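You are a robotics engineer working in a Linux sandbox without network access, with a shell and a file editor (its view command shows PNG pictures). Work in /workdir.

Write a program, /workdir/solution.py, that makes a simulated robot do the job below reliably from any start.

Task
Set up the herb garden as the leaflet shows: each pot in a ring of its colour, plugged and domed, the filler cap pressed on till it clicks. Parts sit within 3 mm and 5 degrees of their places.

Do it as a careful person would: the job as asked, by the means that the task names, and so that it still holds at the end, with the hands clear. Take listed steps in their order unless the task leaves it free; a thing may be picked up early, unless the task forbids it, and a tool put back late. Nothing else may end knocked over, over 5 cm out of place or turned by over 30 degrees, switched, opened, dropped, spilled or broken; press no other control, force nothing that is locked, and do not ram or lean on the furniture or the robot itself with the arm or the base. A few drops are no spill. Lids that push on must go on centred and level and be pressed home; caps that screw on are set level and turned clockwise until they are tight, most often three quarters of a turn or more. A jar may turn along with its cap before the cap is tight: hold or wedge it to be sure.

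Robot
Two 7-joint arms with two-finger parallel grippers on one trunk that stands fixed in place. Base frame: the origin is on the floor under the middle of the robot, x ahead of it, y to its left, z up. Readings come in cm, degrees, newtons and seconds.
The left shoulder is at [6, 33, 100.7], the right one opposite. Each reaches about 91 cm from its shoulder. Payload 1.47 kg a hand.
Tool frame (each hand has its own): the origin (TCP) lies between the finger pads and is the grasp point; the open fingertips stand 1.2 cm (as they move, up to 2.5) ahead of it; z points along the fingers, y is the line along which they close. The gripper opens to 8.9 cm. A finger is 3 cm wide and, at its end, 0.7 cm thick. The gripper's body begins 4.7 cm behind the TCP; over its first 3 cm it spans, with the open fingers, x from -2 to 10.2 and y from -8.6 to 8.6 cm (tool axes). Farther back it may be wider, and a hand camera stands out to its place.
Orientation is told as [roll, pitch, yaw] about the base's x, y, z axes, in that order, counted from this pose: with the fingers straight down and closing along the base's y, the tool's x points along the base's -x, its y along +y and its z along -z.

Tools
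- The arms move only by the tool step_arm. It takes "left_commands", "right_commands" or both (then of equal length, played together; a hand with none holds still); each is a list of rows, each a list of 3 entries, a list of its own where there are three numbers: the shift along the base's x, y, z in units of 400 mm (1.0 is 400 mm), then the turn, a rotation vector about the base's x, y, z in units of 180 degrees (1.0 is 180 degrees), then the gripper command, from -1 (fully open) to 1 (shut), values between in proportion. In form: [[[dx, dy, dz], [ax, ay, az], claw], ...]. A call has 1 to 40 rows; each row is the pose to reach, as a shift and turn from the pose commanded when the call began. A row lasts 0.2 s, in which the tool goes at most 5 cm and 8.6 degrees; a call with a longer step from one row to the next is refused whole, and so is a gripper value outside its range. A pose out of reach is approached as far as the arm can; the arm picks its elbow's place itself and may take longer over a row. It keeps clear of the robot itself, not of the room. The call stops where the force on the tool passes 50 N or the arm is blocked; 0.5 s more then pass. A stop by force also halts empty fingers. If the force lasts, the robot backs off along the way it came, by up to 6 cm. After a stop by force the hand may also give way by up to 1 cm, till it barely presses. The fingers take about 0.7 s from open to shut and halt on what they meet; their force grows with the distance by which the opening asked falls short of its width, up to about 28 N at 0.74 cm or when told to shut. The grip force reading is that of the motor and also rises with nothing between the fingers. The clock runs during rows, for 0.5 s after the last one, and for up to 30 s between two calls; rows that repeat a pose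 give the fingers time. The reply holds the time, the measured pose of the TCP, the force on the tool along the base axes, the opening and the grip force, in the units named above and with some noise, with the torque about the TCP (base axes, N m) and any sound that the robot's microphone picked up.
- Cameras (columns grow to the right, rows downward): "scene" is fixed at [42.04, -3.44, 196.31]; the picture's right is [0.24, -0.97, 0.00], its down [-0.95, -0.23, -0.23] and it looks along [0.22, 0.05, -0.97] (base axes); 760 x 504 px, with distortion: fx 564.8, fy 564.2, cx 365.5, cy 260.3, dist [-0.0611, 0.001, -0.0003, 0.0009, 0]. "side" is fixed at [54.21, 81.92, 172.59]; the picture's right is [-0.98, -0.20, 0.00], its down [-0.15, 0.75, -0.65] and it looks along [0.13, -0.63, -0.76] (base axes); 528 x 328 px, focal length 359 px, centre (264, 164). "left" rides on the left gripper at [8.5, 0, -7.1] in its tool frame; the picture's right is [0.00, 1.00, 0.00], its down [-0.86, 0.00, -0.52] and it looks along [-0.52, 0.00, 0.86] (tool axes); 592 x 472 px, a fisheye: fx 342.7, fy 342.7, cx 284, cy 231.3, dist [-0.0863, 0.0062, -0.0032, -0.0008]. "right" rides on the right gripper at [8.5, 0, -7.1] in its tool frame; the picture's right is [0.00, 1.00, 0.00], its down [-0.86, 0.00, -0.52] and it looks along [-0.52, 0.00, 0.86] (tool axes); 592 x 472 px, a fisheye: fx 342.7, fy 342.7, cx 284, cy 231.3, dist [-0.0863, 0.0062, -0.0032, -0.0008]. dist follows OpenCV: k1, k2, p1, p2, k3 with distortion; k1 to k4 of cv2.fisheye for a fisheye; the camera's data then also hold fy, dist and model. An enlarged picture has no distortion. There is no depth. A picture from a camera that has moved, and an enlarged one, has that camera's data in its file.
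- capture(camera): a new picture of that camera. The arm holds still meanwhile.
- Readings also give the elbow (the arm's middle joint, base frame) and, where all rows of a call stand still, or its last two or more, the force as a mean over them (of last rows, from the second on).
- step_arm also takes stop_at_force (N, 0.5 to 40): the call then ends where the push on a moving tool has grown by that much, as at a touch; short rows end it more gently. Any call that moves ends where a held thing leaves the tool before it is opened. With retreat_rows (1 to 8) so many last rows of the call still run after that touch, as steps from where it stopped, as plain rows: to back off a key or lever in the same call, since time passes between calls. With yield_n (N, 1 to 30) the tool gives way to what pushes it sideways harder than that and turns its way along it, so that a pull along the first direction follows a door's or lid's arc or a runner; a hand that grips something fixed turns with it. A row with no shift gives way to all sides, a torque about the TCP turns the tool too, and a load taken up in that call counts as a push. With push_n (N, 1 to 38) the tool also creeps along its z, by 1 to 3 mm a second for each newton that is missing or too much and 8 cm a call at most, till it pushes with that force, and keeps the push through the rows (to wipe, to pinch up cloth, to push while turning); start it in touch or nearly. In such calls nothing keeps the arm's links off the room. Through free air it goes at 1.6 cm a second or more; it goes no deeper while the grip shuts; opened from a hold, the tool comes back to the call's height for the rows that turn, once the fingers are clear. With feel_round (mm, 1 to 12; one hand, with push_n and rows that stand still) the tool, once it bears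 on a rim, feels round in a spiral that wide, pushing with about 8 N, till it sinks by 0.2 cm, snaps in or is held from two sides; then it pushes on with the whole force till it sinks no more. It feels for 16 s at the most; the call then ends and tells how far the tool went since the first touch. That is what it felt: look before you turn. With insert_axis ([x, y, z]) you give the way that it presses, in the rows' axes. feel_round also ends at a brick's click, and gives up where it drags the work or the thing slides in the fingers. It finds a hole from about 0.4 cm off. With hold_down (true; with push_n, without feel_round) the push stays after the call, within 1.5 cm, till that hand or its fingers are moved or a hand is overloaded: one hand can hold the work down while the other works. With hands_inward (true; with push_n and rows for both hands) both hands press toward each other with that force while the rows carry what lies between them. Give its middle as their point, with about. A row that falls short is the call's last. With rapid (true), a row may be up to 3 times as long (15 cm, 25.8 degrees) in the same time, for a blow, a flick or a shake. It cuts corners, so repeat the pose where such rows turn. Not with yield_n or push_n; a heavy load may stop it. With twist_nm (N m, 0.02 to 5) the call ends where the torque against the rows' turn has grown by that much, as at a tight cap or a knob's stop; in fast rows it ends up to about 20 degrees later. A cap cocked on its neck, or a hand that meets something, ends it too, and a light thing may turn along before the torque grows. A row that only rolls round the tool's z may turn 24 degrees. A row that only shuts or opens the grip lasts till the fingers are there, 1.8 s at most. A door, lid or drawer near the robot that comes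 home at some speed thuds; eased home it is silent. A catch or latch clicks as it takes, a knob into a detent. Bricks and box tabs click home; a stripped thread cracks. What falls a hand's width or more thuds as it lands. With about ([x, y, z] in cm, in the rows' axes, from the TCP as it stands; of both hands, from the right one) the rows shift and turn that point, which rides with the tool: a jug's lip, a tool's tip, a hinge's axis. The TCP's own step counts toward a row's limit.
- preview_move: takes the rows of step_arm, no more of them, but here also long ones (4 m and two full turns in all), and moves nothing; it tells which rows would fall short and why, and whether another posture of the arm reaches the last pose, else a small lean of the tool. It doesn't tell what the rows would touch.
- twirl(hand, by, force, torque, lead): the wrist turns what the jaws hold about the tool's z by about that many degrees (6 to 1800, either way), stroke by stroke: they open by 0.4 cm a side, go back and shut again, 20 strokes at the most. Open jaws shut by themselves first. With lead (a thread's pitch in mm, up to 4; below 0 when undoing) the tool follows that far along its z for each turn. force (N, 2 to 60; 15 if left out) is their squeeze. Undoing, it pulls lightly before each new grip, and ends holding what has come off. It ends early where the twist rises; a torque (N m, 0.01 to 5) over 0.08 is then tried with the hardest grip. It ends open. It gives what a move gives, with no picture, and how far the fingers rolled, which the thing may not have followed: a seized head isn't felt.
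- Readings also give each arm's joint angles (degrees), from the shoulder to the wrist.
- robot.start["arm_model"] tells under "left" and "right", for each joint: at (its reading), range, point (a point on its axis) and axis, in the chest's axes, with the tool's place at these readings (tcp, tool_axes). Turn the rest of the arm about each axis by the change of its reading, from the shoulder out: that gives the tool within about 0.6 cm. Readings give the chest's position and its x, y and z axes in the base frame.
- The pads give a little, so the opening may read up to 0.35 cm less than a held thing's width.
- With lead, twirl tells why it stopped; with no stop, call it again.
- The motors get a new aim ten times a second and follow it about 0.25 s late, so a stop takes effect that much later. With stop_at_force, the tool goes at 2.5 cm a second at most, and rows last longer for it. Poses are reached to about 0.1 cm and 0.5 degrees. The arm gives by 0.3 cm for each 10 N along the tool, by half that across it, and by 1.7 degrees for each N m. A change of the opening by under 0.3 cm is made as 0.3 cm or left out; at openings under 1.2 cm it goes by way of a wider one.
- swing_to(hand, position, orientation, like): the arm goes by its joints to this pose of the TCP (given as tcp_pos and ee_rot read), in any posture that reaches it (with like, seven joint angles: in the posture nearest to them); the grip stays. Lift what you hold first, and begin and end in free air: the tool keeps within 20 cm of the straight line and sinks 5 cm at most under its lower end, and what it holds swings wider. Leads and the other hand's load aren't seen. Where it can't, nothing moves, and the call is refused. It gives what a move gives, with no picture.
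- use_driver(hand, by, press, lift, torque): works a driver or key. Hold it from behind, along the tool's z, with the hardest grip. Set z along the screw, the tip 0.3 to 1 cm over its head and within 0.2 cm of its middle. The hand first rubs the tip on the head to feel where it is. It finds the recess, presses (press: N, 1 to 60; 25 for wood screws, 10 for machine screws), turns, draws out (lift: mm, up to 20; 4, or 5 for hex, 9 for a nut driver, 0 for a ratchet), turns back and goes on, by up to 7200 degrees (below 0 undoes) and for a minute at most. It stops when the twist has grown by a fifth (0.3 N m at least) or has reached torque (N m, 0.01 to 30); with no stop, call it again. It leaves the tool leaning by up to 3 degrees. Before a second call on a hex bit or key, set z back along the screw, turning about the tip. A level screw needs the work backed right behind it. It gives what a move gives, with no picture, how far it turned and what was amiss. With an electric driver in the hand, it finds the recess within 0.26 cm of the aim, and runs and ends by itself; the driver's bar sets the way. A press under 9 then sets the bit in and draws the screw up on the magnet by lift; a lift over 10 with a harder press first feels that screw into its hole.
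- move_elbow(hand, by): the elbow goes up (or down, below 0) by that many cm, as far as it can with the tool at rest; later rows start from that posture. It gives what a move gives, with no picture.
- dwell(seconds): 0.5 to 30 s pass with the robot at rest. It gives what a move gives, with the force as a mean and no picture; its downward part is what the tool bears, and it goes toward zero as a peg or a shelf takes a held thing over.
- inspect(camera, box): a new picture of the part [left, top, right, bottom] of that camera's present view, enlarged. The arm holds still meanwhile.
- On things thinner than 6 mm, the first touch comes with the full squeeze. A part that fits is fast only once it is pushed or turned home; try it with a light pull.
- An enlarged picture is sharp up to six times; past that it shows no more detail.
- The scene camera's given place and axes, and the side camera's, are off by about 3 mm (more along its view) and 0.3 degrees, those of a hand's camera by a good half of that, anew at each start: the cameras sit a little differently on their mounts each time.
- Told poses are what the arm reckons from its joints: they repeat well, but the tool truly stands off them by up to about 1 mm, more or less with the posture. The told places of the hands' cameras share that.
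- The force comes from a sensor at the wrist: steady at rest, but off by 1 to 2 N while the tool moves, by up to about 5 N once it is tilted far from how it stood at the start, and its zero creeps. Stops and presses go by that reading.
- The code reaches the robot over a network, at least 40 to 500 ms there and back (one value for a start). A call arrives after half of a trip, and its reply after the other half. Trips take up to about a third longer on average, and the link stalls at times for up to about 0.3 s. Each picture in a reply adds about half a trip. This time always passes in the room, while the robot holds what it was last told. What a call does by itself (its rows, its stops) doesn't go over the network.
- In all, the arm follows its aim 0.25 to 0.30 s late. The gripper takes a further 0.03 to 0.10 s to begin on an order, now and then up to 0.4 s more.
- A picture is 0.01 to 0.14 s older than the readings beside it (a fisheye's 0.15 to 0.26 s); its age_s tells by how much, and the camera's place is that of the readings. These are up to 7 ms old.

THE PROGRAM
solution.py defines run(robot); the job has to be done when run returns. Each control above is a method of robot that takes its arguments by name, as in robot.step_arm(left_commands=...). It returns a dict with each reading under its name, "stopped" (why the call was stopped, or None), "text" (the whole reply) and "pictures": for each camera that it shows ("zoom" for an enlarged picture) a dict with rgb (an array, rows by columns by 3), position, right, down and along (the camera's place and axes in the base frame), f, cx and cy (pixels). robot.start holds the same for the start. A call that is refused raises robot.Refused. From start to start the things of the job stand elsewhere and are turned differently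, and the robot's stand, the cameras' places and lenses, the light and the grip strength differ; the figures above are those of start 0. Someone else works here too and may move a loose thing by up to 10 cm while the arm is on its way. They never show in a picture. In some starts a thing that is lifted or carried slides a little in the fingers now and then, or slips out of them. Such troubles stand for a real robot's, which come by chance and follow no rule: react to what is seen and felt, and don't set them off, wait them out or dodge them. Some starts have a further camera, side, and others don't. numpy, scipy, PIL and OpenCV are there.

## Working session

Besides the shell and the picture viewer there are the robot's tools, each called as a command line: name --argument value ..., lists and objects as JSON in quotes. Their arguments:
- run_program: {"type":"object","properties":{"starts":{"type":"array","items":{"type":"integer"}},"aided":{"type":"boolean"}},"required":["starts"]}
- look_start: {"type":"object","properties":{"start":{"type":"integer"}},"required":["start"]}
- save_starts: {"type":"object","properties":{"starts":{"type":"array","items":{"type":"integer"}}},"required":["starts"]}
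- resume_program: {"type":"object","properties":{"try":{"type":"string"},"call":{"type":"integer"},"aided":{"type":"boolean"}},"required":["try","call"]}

Start 0 reads:
clock: 0.0
left_tcp_pos: [45.61, 66.06, 109.57]
left_ee_rot: [0.0, 0.0, 0.0]
left_wrist_force: [0.0, 0.0, -0.1]
left_wrist_torque: [0.0, 0.0, 0.0]
left_width: 8.88
left_grip_force: 0.0
left_joint angles: [-26.5, 8.3, -14.8, 86.1, 2.1, 85.9, 138.6]
left_elbow: [13.68, 38.31, 129.02]
right_tcp_pos: [36.46, -14.19, 108.57]
right_ee_rot: [0.0, -0.1, 0.0]
right_wrist_force: [0.1, 0.2, 0.1]
right_wrist_torque: [-0.03, 0.01, 0.0]
right_width: 8.88
right_grip_force: 0.1
right_joint angles: [59.5, -25.5, -21.5, 120.0, -9.2, 83.9, -139.1]
right_elbow: [3.52, -40.99, 129.32]
chest position: [0.01, -0.0, 100.7]
chest axes: [[1.0, 0.0, 0.0], [0.0, 1.0, 0.0], [0.0, 0.0, 1.0]]
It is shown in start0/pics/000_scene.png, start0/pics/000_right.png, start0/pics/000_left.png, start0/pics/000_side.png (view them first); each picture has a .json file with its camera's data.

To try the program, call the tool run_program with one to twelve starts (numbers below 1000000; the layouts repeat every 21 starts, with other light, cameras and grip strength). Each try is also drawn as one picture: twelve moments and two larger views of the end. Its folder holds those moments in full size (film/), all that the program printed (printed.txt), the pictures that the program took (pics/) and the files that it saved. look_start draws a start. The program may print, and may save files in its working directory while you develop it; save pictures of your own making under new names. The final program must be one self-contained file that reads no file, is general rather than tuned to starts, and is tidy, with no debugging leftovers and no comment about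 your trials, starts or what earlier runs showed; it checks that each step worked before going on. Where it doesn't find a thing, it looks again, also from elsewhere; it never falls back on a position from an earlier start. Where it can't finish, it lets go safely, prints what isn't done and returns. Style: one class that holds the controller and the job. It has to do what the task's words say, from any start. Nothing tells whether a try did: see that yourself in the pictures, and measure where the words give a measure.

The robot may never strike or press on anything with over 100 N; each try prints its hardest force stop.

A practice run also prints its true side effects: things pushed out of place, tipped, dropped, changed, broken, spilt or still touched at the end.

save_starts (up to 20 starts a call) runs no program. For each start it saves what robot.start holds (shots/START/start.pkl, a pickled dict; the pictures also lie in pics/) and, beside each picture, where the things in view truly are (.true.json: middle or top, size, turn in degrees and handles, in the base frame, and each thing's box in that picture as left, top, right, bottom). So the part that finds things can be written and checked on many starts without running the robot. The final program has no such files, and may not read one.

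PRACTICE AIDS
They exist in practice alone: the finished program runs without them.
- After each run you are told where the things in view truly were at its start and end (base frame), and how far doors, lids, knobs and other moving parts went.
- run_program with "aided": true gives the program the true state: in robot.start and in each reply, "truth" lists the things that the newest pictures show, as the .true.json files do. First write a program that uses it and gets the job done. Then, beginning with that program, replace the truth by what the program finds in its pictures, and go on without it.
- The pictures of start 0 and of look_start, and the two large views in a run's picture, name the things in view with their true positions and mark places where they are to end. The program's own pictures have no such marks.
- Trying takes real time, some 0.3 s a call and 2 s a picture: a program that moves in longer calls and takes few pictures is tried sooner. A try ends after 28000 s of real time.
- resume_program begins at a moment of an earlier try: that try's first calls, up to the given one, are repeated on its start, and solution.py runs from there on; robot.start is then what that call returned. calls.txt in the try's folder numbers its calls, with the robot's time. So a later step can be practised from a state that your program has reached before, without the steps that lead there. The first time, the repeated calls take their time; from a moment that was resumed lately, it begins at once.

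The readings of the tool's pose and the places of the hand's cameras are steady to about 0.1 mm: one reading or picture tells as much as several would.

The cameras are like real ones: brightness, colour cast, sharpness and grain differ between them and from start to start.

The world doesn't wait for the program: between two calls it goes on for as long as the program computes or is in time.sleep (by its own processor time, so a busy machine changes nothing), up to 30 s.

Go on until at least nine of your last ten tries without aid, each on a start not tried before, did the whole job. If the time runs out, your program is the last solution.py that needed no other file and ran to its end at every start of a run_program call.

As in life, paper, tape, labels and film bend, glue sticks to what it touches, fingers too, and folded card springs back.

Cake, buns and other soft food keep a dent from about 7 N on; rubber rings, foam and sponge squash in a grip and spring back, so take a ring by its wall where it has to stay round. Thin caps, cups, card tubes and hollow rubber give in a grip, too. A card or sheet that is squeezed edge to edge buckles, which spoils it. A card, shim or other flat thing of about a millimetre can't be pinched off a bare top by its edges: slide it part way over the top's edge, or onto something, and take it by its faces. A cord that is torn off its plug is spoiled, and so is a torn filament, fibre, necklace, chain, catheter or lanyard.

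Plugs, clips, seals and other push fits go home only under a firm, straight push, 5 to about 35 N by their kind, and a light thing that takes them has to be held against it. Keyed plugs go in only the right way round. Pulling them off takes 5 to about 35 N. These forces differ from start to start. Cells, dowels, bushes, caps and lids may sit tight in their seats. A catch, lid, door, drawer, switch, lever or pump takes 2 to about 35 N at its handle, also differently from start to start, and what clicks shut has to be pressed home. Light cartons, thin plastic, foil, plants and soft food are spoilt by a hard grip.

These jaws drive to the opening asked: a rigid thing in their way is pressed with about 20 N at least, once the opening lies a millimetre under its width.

```bash
cd /workdir; ls -laR . | head -50; for f in start0/pics/*.json; do echo $f; cat $f; echo; done; nproc; python3 -V; pip list 2>/dev/null | head -50
```

```text
.:
total 16
drwxr-xr-x  4 agent agent 4096 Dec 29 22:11 .
drwxr-xr-x 22 root  root  4096 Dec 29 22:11 ..
drwxr-xr-x  2 agent agent 4096 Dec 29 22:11 pics
drwxr-xr-x  3 agent agent 4096 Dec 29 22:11 start0

./pics:
total 8
drwxr-xr-x 2 agent agent 4096 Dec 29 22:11 .
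drwxr-xr-x 4 agent agent 4096 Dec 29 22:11 ..

./start0:
total 12
drwxr-xr-x 3 agent agent 4096 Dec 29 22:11 .
drwxr-xr-x 4 agent agent 4096 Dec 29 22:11 ..
drwxr-xr-x 2 agent agent 4096 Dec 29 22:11 pics

./start0/pics:
total 1572
drwxr-xr-x 2 agent agent   4096 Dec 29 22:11 .
drwxr-xr-x 3 agent agent   4096 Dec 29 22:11 ..
-rw-r--r-- 1 agent agent    267 Jan  1  1970 000_left.json
-rw-r--r-- 1 agent agent 369407 Jan  1  1970 000_left.png
-rw-r--r-- 1 agent agent    270 Jan  1  1970 000_right.json
-rw-r--r-- 1 agent agent 412436 Jan  1  1970 000_right.png
-rw-r--r-- 1 agent agent    273 Jan  1  1970 000_scene.json
-rw-r--r-- 1 agent agent 493977 Jan  1  1970 000_scene.png
-rw-r--r-- 1 agent agent    196 Jan  1  1970 000_side.json
-rw-r--r-- 1 agent agent 302052 Jan  1  1970 000_side.png
start0/pics/000_left.json
{"position": [37.14, 66.05, 116.59], "right": [0.0001, 1.0, -0.0], "down": [0.8558, -0.0, 0.5174], "along": [0.5174, -0.0001, -0.8558], "f": 342.7, "cx": 284.0, "cy": 231.3, "fy": 342.7, "dist": [-0.0863, 0.0062, -0.0032, -0.0008], "model": "fisheye", "age_s": 0.203}
start0/pics/000_right.json
{"position": [27.94, -14.25, 115.54], "right": [0.0, 1.0, -0.0008], "down": [0.8549, 0.0004, 0.5188], "along": [0.5188, -0.0006, -0.8549], "f": 342.7, "cx": 284.0, "cy": 231.3, "fy": 342.7, "dist": [-0.0863, 0.0062, -0.0032, -0.0008], "model": "fisheye", "age_s": 0.249}
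start0/pics/000_scene.json
{"position": [42.04, -3.44, 196.31], "right": [0.237, -0.9715, 0.0], "down": [-0.9457, -0.2307, -0.2291], "along": [0.2225, 0.0543, -0.9734], "f": 564.8, "cx": 365.5, "cy": 260.3, "fy": 564.2, "dist": [-0.0611, 0.001, -0.0003, 0.0009, 0], "model": "radial", "age_s": 0.102}
start0/pics/000_side.json
{"position": [54.21, 81.92, 172.59], "right": [-0.9798, -0.1999, 0.0], "down": [-0.1525, 0.7471, -0.647], "along": [0.1294, -0.6339, -0.7625], "f": 359.4, "cx": 264.0, "cy": 164.0, "age_s": 0.096}
2
Python 3.13.15
```

View /workdir/start0/pics/000_scene.png

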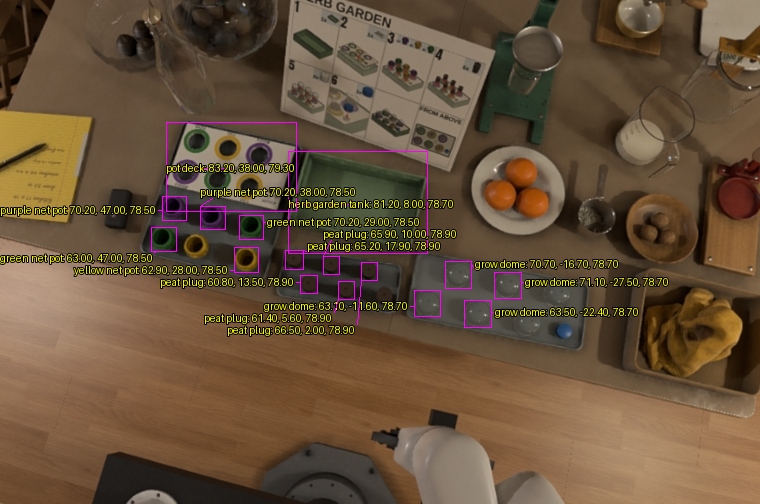

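View /workdir/start0/pics/000_right.png

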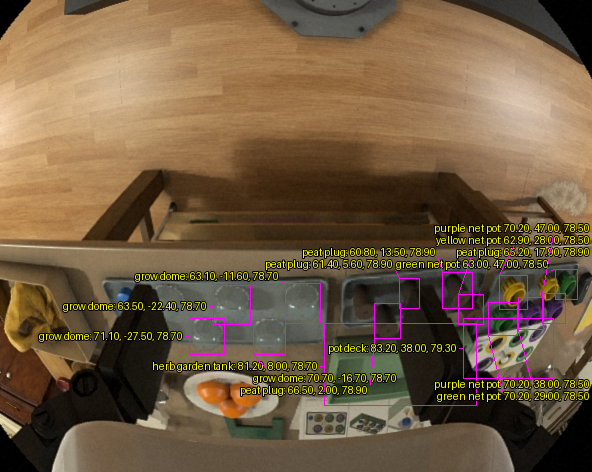

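View /workdir/start0/pics/000_left.png

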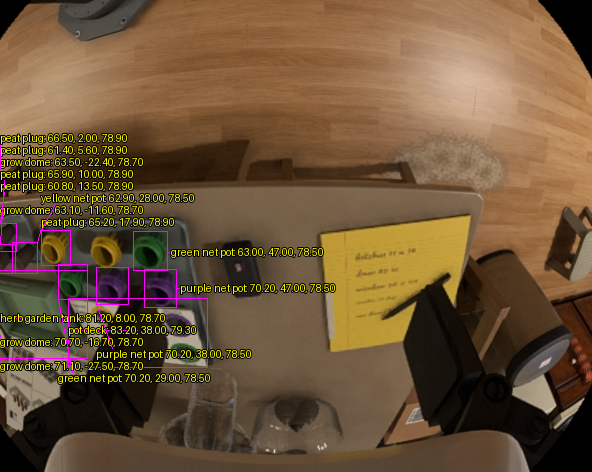

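View /workdir/start0/pics/000_side.png

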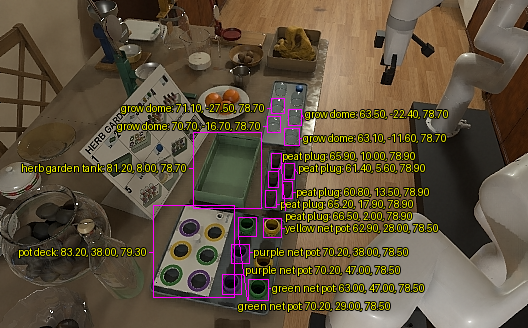

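save_starts --starts '[0,1,2,3,4,5,6,7,8,9,10,11,12,13,14,15,16,17,18,19]'

```text
shots/0: start.pkl, pics/000_scene.true.json, pics/000_right.true.json, pics/000_left.true.json, pics/000_side.true.json
shots/1: start.pkl, pics/000_scene.true.json, pics/000_right.true.json, pics/000_left.true.json, pics/000_side.true.json
shots/2: start.pkl, pics/000_scene.true.json, pics/000_right.true.json, pics/000_left.true.json, pics/000_side.true.json
shots/3: start.pkl, pics/000_scene.true.json, pics/000_right.true.json, pics/000_left.true.json, pics/000_side.true.json
shots/4: start.pkl, pics/000_scene.true.json, pics/000_right.true.json, pics/000_left.true.json, pics/000_side.true.json
shots/5: start.pkl, pics/000_scene.true.json, pics/000_right.true.json, pics/000_left.true.json, pics/000_side.true.json
shots/6: start.pkl, pics/000_scene.true.json, pics/000_right.true.json, pics/000_left.true.json, pics/000_side.true.json
shots/7: start.pkl, pics/000_scene.true.json, pics/000_right.true.json, pics/000_left.true.json, pics/000_side.true.json
shots/8: start.pkl, pics/000_scene.true.json, pics/000_right.true.json, pics/000_left.true.json, pics/000_side.true.json
shots/9: start.pkl, pics/000_scene.true.json, pics/000_right.true.json, pics/000_left.true.json, pics/000_side.true.json
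shots/10: start.pkl, pics/000_scene.true.json, pics/000_right.true.json, pics/000_left.true.json, pics/000_side.true.json
shots/11: start.pkl, pics/000_scene.true.json, pics/000_right.true.json, pics/000_left.true.json, pics/000_side.true.json
shots/12: start.pkl, pics/000_scene.true.json, pics/000_right.true.json, pics/000_left.true.json, pics/000_side.true.json
shots/13: start.pkl, pics/000_scene.true.json, pics/000_right.true.json, pics/000_left.true.json, pics/000_side.true.json
shots/14: start.pkl, pics/000_scene.true.json, pics/000_right.true.json, pics/000_left.true.json, pics/000_side.true.json
shots/15: start.pkl, pics/000_scene.true.json, pics/000_right.true.json, pics/000_left.true.json, pics/000_side.true.json
shots/16: start.pkl, pics/000_scene.true.json, pics/000_right.true.json, pics/000_left.true.json, pics/000_side.true.json
shots/17: start.pkl, pics/000_scene.true.json, pics/000_right.true.json, pics/000_left.true.json, pics/000_side.true.json
shots/18: start.pkl, pics/000_scene.true.json, pics/000_right.true.json, pics/000_left.true.json, pics/000_side.true.json
shots/19: start.pkl, pics/000_scene.true.json, pics/000_right.true.json, pics/000_left.true.json, pics/000_side.true.json
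```

```bash
cd /workdir; ls; ls shots shots/0 shots/0/pics; python3 -c "
import cv2, scipy, numpy, PIL; print(cv2.__version__, scipy.__version__, numpy.__version__, PIL.__version__)"; python3 -c "import matplotlib" ; free -g
```

```text
pics
shots
start0
shots:
0
1
10
11
12
13
14
15
16
17
18
19
2
3
4
5
6
7
8
9

shots/0:
pics
start.pkl

shots/0/pics:
000_left.json
000_left.png
000_left.true.json
000_right.json
000_right.png
000_right.true.json
000_scene.json
000_scene.png
000_scene.true.json
000_side.json
000_side.png
000_side.true.json
4.12.0 1.16.1 2.3.5 12.3.0
               total        used        free      shared  buff/cache   available
Mem:               3           0           3           0           0           3
Swap:              0           0           0Traceback (most recent call last):
  File "<string>", line 1, in <module>
    import matplotlib
ModuleNotFoundError: No module named 'matplotlib'
```

```bash
cd /workdir; cat shots/0/pics/000_scene.true.json; echo; cat shots/0/pics/000_side.true.json; echo; python3 -c "
import pickle
s=pickle.load(open('shots/0/start.pkl','rb'))
for k,v in s.items():
    if k=='pictures':
        for c,p in v.items(): print(c,{a:(b if a!='rgb' else b.shape) for a,b in p.items()})
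    else: print(k,':',v)
"
```

```text
{"time_s": 0.0, "things": [{"name": "herb garden tank", "centre": [81.2, 8.0, 78.7], "size": [27.0, 16.5, 5.5], "yaw": -90.0, "tilt": 0, "foot_top_z": [76.0, 81.5], "box": [288, 151, 427, 253]}, {"name": "pot deck", "centre": [83.2, 38.0, 79.3], "size": [26.0, 15.5, 3.4], "yaw": -90.0, "tilt": 0, "foot_top_z": [77.6, 81.0], "box": [166, 122, 296, 211]}, {"name": "green net pot", "centre": [63.0, 47.0, 78.5], "size": [5.2, 5.2, 4.3], "yaw": -90.0, "tilt": 0, "foot_top_z": [76.4, 80.7], "box": [151, 227, 176, 251]}, {"name": "peat plug", "centre": [65.2, 17.9, 78.9], "size": [3.3, 3.3, 5.1], "yaw": -85.0, "tilt": 0, "foot_top_z": [76.4, 81.5], "box": [285, 250, 303, 269]}, {"name": "grow dome", "centre": [63.1, -11.6, 78.7], "size": [5.2, 5.2, 4.6], "yaw": -88.0, "tilt": 0, "foot_top_z": [76.4, 80.9], "box": [414, 290, 440, 316]}, {"name": "yellow net pot", "centre": [62.9, 28.0, 78.5], "size": [5.2, 5.2, 4.3], "yaw": 0.0, "tilt": 0, "foot_top_z": [76.4, 80.7], "box": [234, 247, 258, 272]}, {"name": "peat plug", "centre": [60.8, 13.5, 78.9], "size": [3.3, 3.3, 5.1], "yaw": -85.0, "tilt": 0, "foot_top_z": [76.4, 81.5], "box": [300, 275, 317, 293]}, {"name": "grow dome", "centre": [70.7, -16.7, 78.7], "size": [5.2, 5.2, 4.6], "yaw": -88.0, "tilt": 0, "foot_top_z": [76.4, 80.9], "box": [445, 261, 471, 288]}, {"name": "purple net pot", "centre": [70.2, 38.0, 78.5], "size": [5.2, 5.2, 4.3], "yaw": -90.0, "tilt": 0, "foot_top_z": [76.4, 80.7], "box": [200, 206, 225, 229]}, {"name": "peat plug", "centre": [65.9, 10.0, 78.9], "size": [3.3, 3.3, 5.1], "yaw": -85.0, "tilt": 0, "foot_top_z": [76.4, 81.5], "box": [323, 256, 339, 274]}, {"name": "grow dome", "centre": [63.5, -22.4, 78.7], "size": [5.2, 5.2, 4.6], "yaw": -88.0, "tilt": 0, "foot_top_z":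 [76.4, 80.9], "box": [464, 300, 491, 327]}, {"name": "purple net pot", "centre": [70.2, 47.0, 78.5], "size": [5.2, 5.2, 4.3], "yaw": -90.0, "tilt": 0, "foot_top_z": [76.4, 80.7], "box": [162, 196, 186, 220]}, {"name": "peat plug", "centre": [61.4, 5.6, 78.9], "size": [3.3, 3.3, 5.1], "yaw": -85.0, "tilt": 0, "foot_top_z": [76.4, 81.5], "box": [338, 281, 354, 299]}, {"name": "grow dome", "centre": [71.1, -27.5, 78.7], "size": [5.2, 5.2, 4.6], "yaw": -88.0, "tilt": 0, "foot_top_z": [76.4, 80.9], "box": [494, 272, 521, 298]}, {"name": "green net pot", "centre": [70.2, 29.0, 78.5], "size": [5.2, 5.2, 4.3], "yaw": -90.0, "tilt": 0, "foot_top_z": [76.4, 80.7], "box": [239, 215, 263, 239]}, {"name": "peat plug", "centre": [66.5, 2.0, 78.9], "size": [3.3, 3.3, 5.1], "yaw": -85.0, "tilt": 0, "foot_top_z": [76.4, 81.5], "box": [361, 262, 377, 280]}]}
{"time_s": 0.0, "things": [{"name": "herb garden tank", "centre": [81.2, 8.0, 78.7], "size": [27.0, 16.5, 5.5], "yaw": -90.0, "tilt": 0, "foot_top_z": [76.0, 81.5], "box": [193, 132, 261, 208]}, {"name": "pot deck", "centre": [83.2, 38.0, 79.3], "size": [26.0, 15.5, 3.4], "yaw": -90.0, "tilt": 0, "foot_top_z": [77.6, 81.0], "box": [153, 205, 234, 297]}, {"name": "green net pot", "centre": [63.0, 47.0, 78.5], "size": [5.2, 5.2, 4.3], "yaw": -90.0, "tilt": 0, "foot_top_z": [76.4, 80.7], "box": [248, 279, 268, 300]}, {"name": "peat plug", "centre": [65.2, 17.9, 78.9], "size": [3.3, 3.3, 5.1], "yaw": -85.0, "tilt": 0, "foot_top_z": [76.4, 81.5], "box": [265, 190, 276, 207]}, {"name": "grow dome", "centre": [63.1, -11.6, 78.7], "size": [5.2, 5.2, 4.6], "yaw": -88.0, "tilt": 0, "foot_top_z": [76.4, 80.9], "box": [284, 128, 299, 145]}, {"name": "yellow net pot", "centre": [62.9, 28.0, 78.5], "size": [5.2, 5.2, 4.3], "yaw": 0.0, "tilt": 0, "foot_top_z":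 [76.4, 80.7], "box": [263, 218, 281, 237]}, {"name": "peat plug", "centre": [60.8, 13.5, 78.9], "size": [3.3, 3.3, 5.1], "yaw": -85.0, "tilt": 0, "foot_top_z": [76.4, 81.5], "box": [282, 181, 292, 198]}, {"name": "grow dome", "centre": [70.7, -16.7, 78.7], "size": [5.2, 5.2, 4.6], "yaw": -88.0, "tilt": 0, "foot_top_z": [76.4, 80.9], "box": [267, 116, 280, 132]}, {"name": "purple net pot", "centre": [70.2, 38.0, 78.5], "size": [5.2, 5.2, 4.3], "yaw": -90.0, "tilt": 0, "foot_top_z": [76.4, 80.7], "box": [231, 244, 249, 263]}, {"name": "peat plug", "centre": [65.9, 10.0, 78.9], "size": [3.3, 3.3, 5.1], "yaw": -85.0, "tilt": 0, "foot_top_z": [76.4, 81.5], "box": [268, 171, 278, 187]}, {"name": "grow dome", "centre": [63.5, -22.4, 78.7], "size": [5.2, 5.2, 4.6], "yaw": -88.0, "tilt": 0, "foot_top_z": [76.4, 80.9], "box": [288, 109, 301, 125]}, {"name": "purple net pot", "centre": [70.2, 47.0, 78.5], "size": [5.2, 5.2, 4.3], "yaw": -90.0, "tilt": 0, "foot_top_z": [76.4, 80.7], "box": [222, 274, 241, 294]}, {"name": "peat plug", "centre": [61.4, 5.6, 78.9], "size": [3.3, 3.3, 5.1], "yaw": -85.0, "tilt": 0, "foot_top_z": [76.4, 81.5], "box": [284, 163, 294, 179]}, {"name": "grow dome", "centre": [71.1, -27.5, 78.7], "size": [5.2, 5.2, 4.6], "yaw": -88.0, "tilt": 0, "foot_top_z": [76.4, 80.9], "box": [271, 98, 284, 113]}, {"name": "green net pot", "centre": [70.2, 29.0, 78.5], "size": [5.2, 5.2, 4.3], "yaw": -90.0, "tilt": 0, "foot_top_z": [76.4, 80.7], "box": [238, 217, 256, 236]}, {"name": "peat plug", "centre": [66.5, 2.0, 78.9], "size": [3.3, 3.3, 5.1], "yaw": -85.0, "tilt": 0, "foot_top_z": [76.4, 81.5], "box": [271, 153, 281, 168]}]}
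stopped : None
text : clock: 0.0
left_tcp_pos: [45.61, 66.06, 109.57]
left_ee_rot: [0.0, 0.0, 0.0]
left_wrist_force: [0.0, 0.0, -0.1]
left_wrist_torque: [0.0, 0.0, 0.0]
left_width: 8.88
left_grip_force: 0.0
left_joint angles: [-26.5, 8.3, -14.8, 86.1, 2.1, 85.9, 138.6]
left_elbow: [13.68, 38.31, 129.02]
right_tcp_pos: [36.46, -14.19, 108.57]
right_ee_rot: [0.0, -0.1, 0.0]
right_wrist_force: [0.1, 0.2, 0.1]
right_wrist_torque: [-0.03, 0.01, 0.0]
right_width: 8.88
right_grip_force: 0.1
right_joint angles: [59.5, -25.5, -21.5, 120.0, -9.2, 83.9, -139.1]
right_elbow: [3.52, -40.99, 129.32]
chest position: [0.01, -0.0, 100.7]
chest axes: [[1.0, 0.0, 0.0], [0.0, 1.0, 0.0], [0.0, 0.0, 1.0]]
clock : 0.0
left_tcp_pos : [45.61, 66.06, 109.57]
left_ee_rot : [0.0, 0.0, 0.0]
left_wrist_force : [0.0, 0.0, -0.1]
left_wrist_torque : [0.0, 0.0, 0.0]
left_width : 8.88
left_grip_force : 0.0
left_joint angles : [-26.5, 8.3, -14.8, 86.1, 2.1, 85.9, 138.6]
left_elbow : [13.68, 38.31, 129.02]
right_tcp_pos : [36.46, -14.19, 108.57]
right_ee_rot : [0.0, -0.1, 0.0]
right_wrist_force : [0.1, 0.2, 0.1]
right_wrist_torque : [-0.03, 0.01, 0.0]
right_width : 8.88
right_grip_force : 0.1
right_joint angles : [59.5, -25.5, -21.5, 120.0, -9.2, 83.9, -139.1]
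right_elbow : [3.52, -40.99, 129.32]
chest position : [0.01, -0.0, 100.7]
chest axes : [[1.0, 0.0, 0.0], [0.0, 1.0, 0.0], [0.0, 0.0, 1.0]]
scene {'position': array([ 42.04,  -3.44, 196.31]), 'right': array([ 0.237 , -0.9715,  0.    ]), 'down': array([-0.9457, -0.2307, -0.2291]), 'along': array([ 0.2225,  0.0543, -0.9734]), 'f': 564.8, 'cx': 365.5, 'cy': 260.3, 'fy': 564.2, 'dist': array([-0.0611,  0.001 , -0.0003,  0.0009,  0.    ]), 'model': 'radial', 'age_s': 0.102, 'rgb': (504, 760, 3)}
right {'position': array([ 27.94, -14.25, 115.54]), 'right': array([ 0.e+00,  1.e+00, -8.e-04]), 'down': array([8.549e-01, 4.000e-04, 5.188e-01]), 'along': array([ 5.188e-01, -6.000e-04, -8.549e-01]), 'f': 342.7, 'cx': 284.0, 'cy': 231.3, 'fy': 342.7, 'dist': array([-0.0863,  0.0062, -0.0032, -0.0008]), 'model': 'fisheye', 'age_s': 0.249, 'rgb': (472, 592, 3)}
left {'position': array([ 37.14,  66.05, 116.59]), 'right': array([ 1.e-04,  1.e+00, -0.e+00]), 'down': array([ 0.8558, -0.    ,  0.5174]), 'along': array([ 5.174e-01, -1.000e-04, -8.558e-01]), 'f': 342.7, 'cx': 284.0, 'cy': 231.3, 'fy': 342.7, 'dist': array([-0.0863,  0.0062, -0.0032, -0.0008]), 'model': 'fisheye', 'age_s': 0.203, 'rgb': (472, 592, 3)}
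side {'position': array([ 54.21,  81.92, 172.59]), 'right': array([-0.9798, -0.1999,  0.    ]), 'down': array([-0.1525,  0.7471, -0.647 ]), 'along': array([ 0.1294, -0.6339, -0.7625]), 'f': 359.4, 'cx': 264.0, 'cy': 164.0, 'age_s': 0.096, 'rgb': (328, 528, 3)}
arm_model : {'left': {'at': [-26.51, 8.28, -14.82, 86.09, 2.11, 85.91, 138.63], 'range': [[-175.0, 175.0], [-116.0, 118.0], [-175.0, 175.0], [-3.0, 181.0], [-175.0, 175.0], [-95.0, 178.0], [-175.0, 175.0]], 'point': [[6.0, 33.0, 0.0], [6.0, 33.0, 0.0], [9.78, 34.88, 28.99], [13.67, 38.33, 28.26], [39.93, 61.04, 33.54], [39.93, 61.04, 33.54], [45.63, 66.06, 23.84]], 'axis': [[0.0, 0.0, -1.0], [-0.4464, 0.8948, 0.0], [-0.1289, -0.0643, -0.9896], [-0.6581, 0.7521, 0.0368], [-0.7489, -0.6588, 0.0714], [-0.6605, 0.7508, 0.0001], [0.0002, 0.0, 1.0]], 'slides': [False, False, False, False, False, False, False], 'tcp': [45.63, 66.06, 8.86], 'tool_axes': [[-1.0, 0.0006, 0.0002], [0.0006, 1.0, 0.0], [-0.0002, 0.0, -1.0]]}, 'right': {'at': [59.46, -25.45, -21.52, 120.03, -9.21, 83.87, -139.13], 'range': [[-175.0, 175.0], [-116.0, 118.0], [-175.0, 175.0], [-3.0, 181.0], [-175.0, 175.0], [-95.0, 178.0], [-175.0, 175.0]], 'point': [[6.0, -33.0, 0.0], [6.0, -33.0, 0.0], [-0.4, -43.84, 26.46], [3.5, -41.03, 28.56], [30.68, -19.16, 32.54], [30.68, -19.16, 32.54], [36.45, -14.19, 22.85]], 'axis': [[0.0, 0.0, 1.0], [-0.8612, 0.5082, 0.0], [-0.2184, -0.3701, 0.9029], [-0.6329, 0.758, 0.1576], [0.7524, 0.6502, -0.1057], [-0.654, 0.7565, -0.0016], [0.0018, -0.0006, -1.0]], 'slides': [False, False, False, False, False, False, False], 'tcp': [36.48, -14.2, 7.87], 'tool_axes': [[-1.0, 0.0005, -0.0018], [0.0005, 1.0, -0.0006], [0.0018, -0.0006, -1.0]]}}
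```

View /workdir/shots/0/pics/000_scene.png

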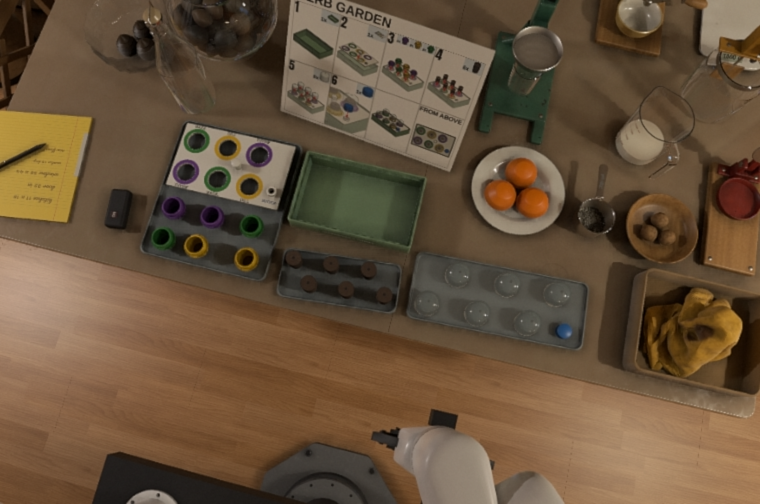

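```bash
cd /workdir; mkdir -p v; python3 -c "
import cv2, numpy as np
for g in range(5):
    ims=[]
    for s in range(g*4,g*4+4):
        im=cv2.imread(f'shots/{s}/pics/000_scene.png'); print(s,im.shape)
        im=cv2.resize(im,(760,504))
        cv2.putText(im,str(s),(10,30),0,1,(0,255,255),2); ims.append(im)
    cv2.imwrite(f'v/sheet{g}.png',np.vstack([np.hstack(ims[:2]),np.hstack(ims[2:])]))
"; ls shots/*/pics | grep -c side.png
```

```text
0 (504, 760, 3)
1 (504, 760, 3)
2 (504, 760, 3)
3 (504, 760, 3)
4 (504, 760, 3)
5 (504, 760, 3)
6 (504, 760, 3)
7 (504, 760, 3)
8 (504, 760, 3)
9 (504, 760, 3)
10 (504, 760, 3)
11 (504, 760, 3)
12 (504, 760, 3)
13 (504, 760, 3)
14 (504, 760, 3)
15 (504, 760, 3)
16 (504, 760, 3)
17 (504, 760, 3)
18 (504, 760, 3)
19 (504, 760, 3)
20
```

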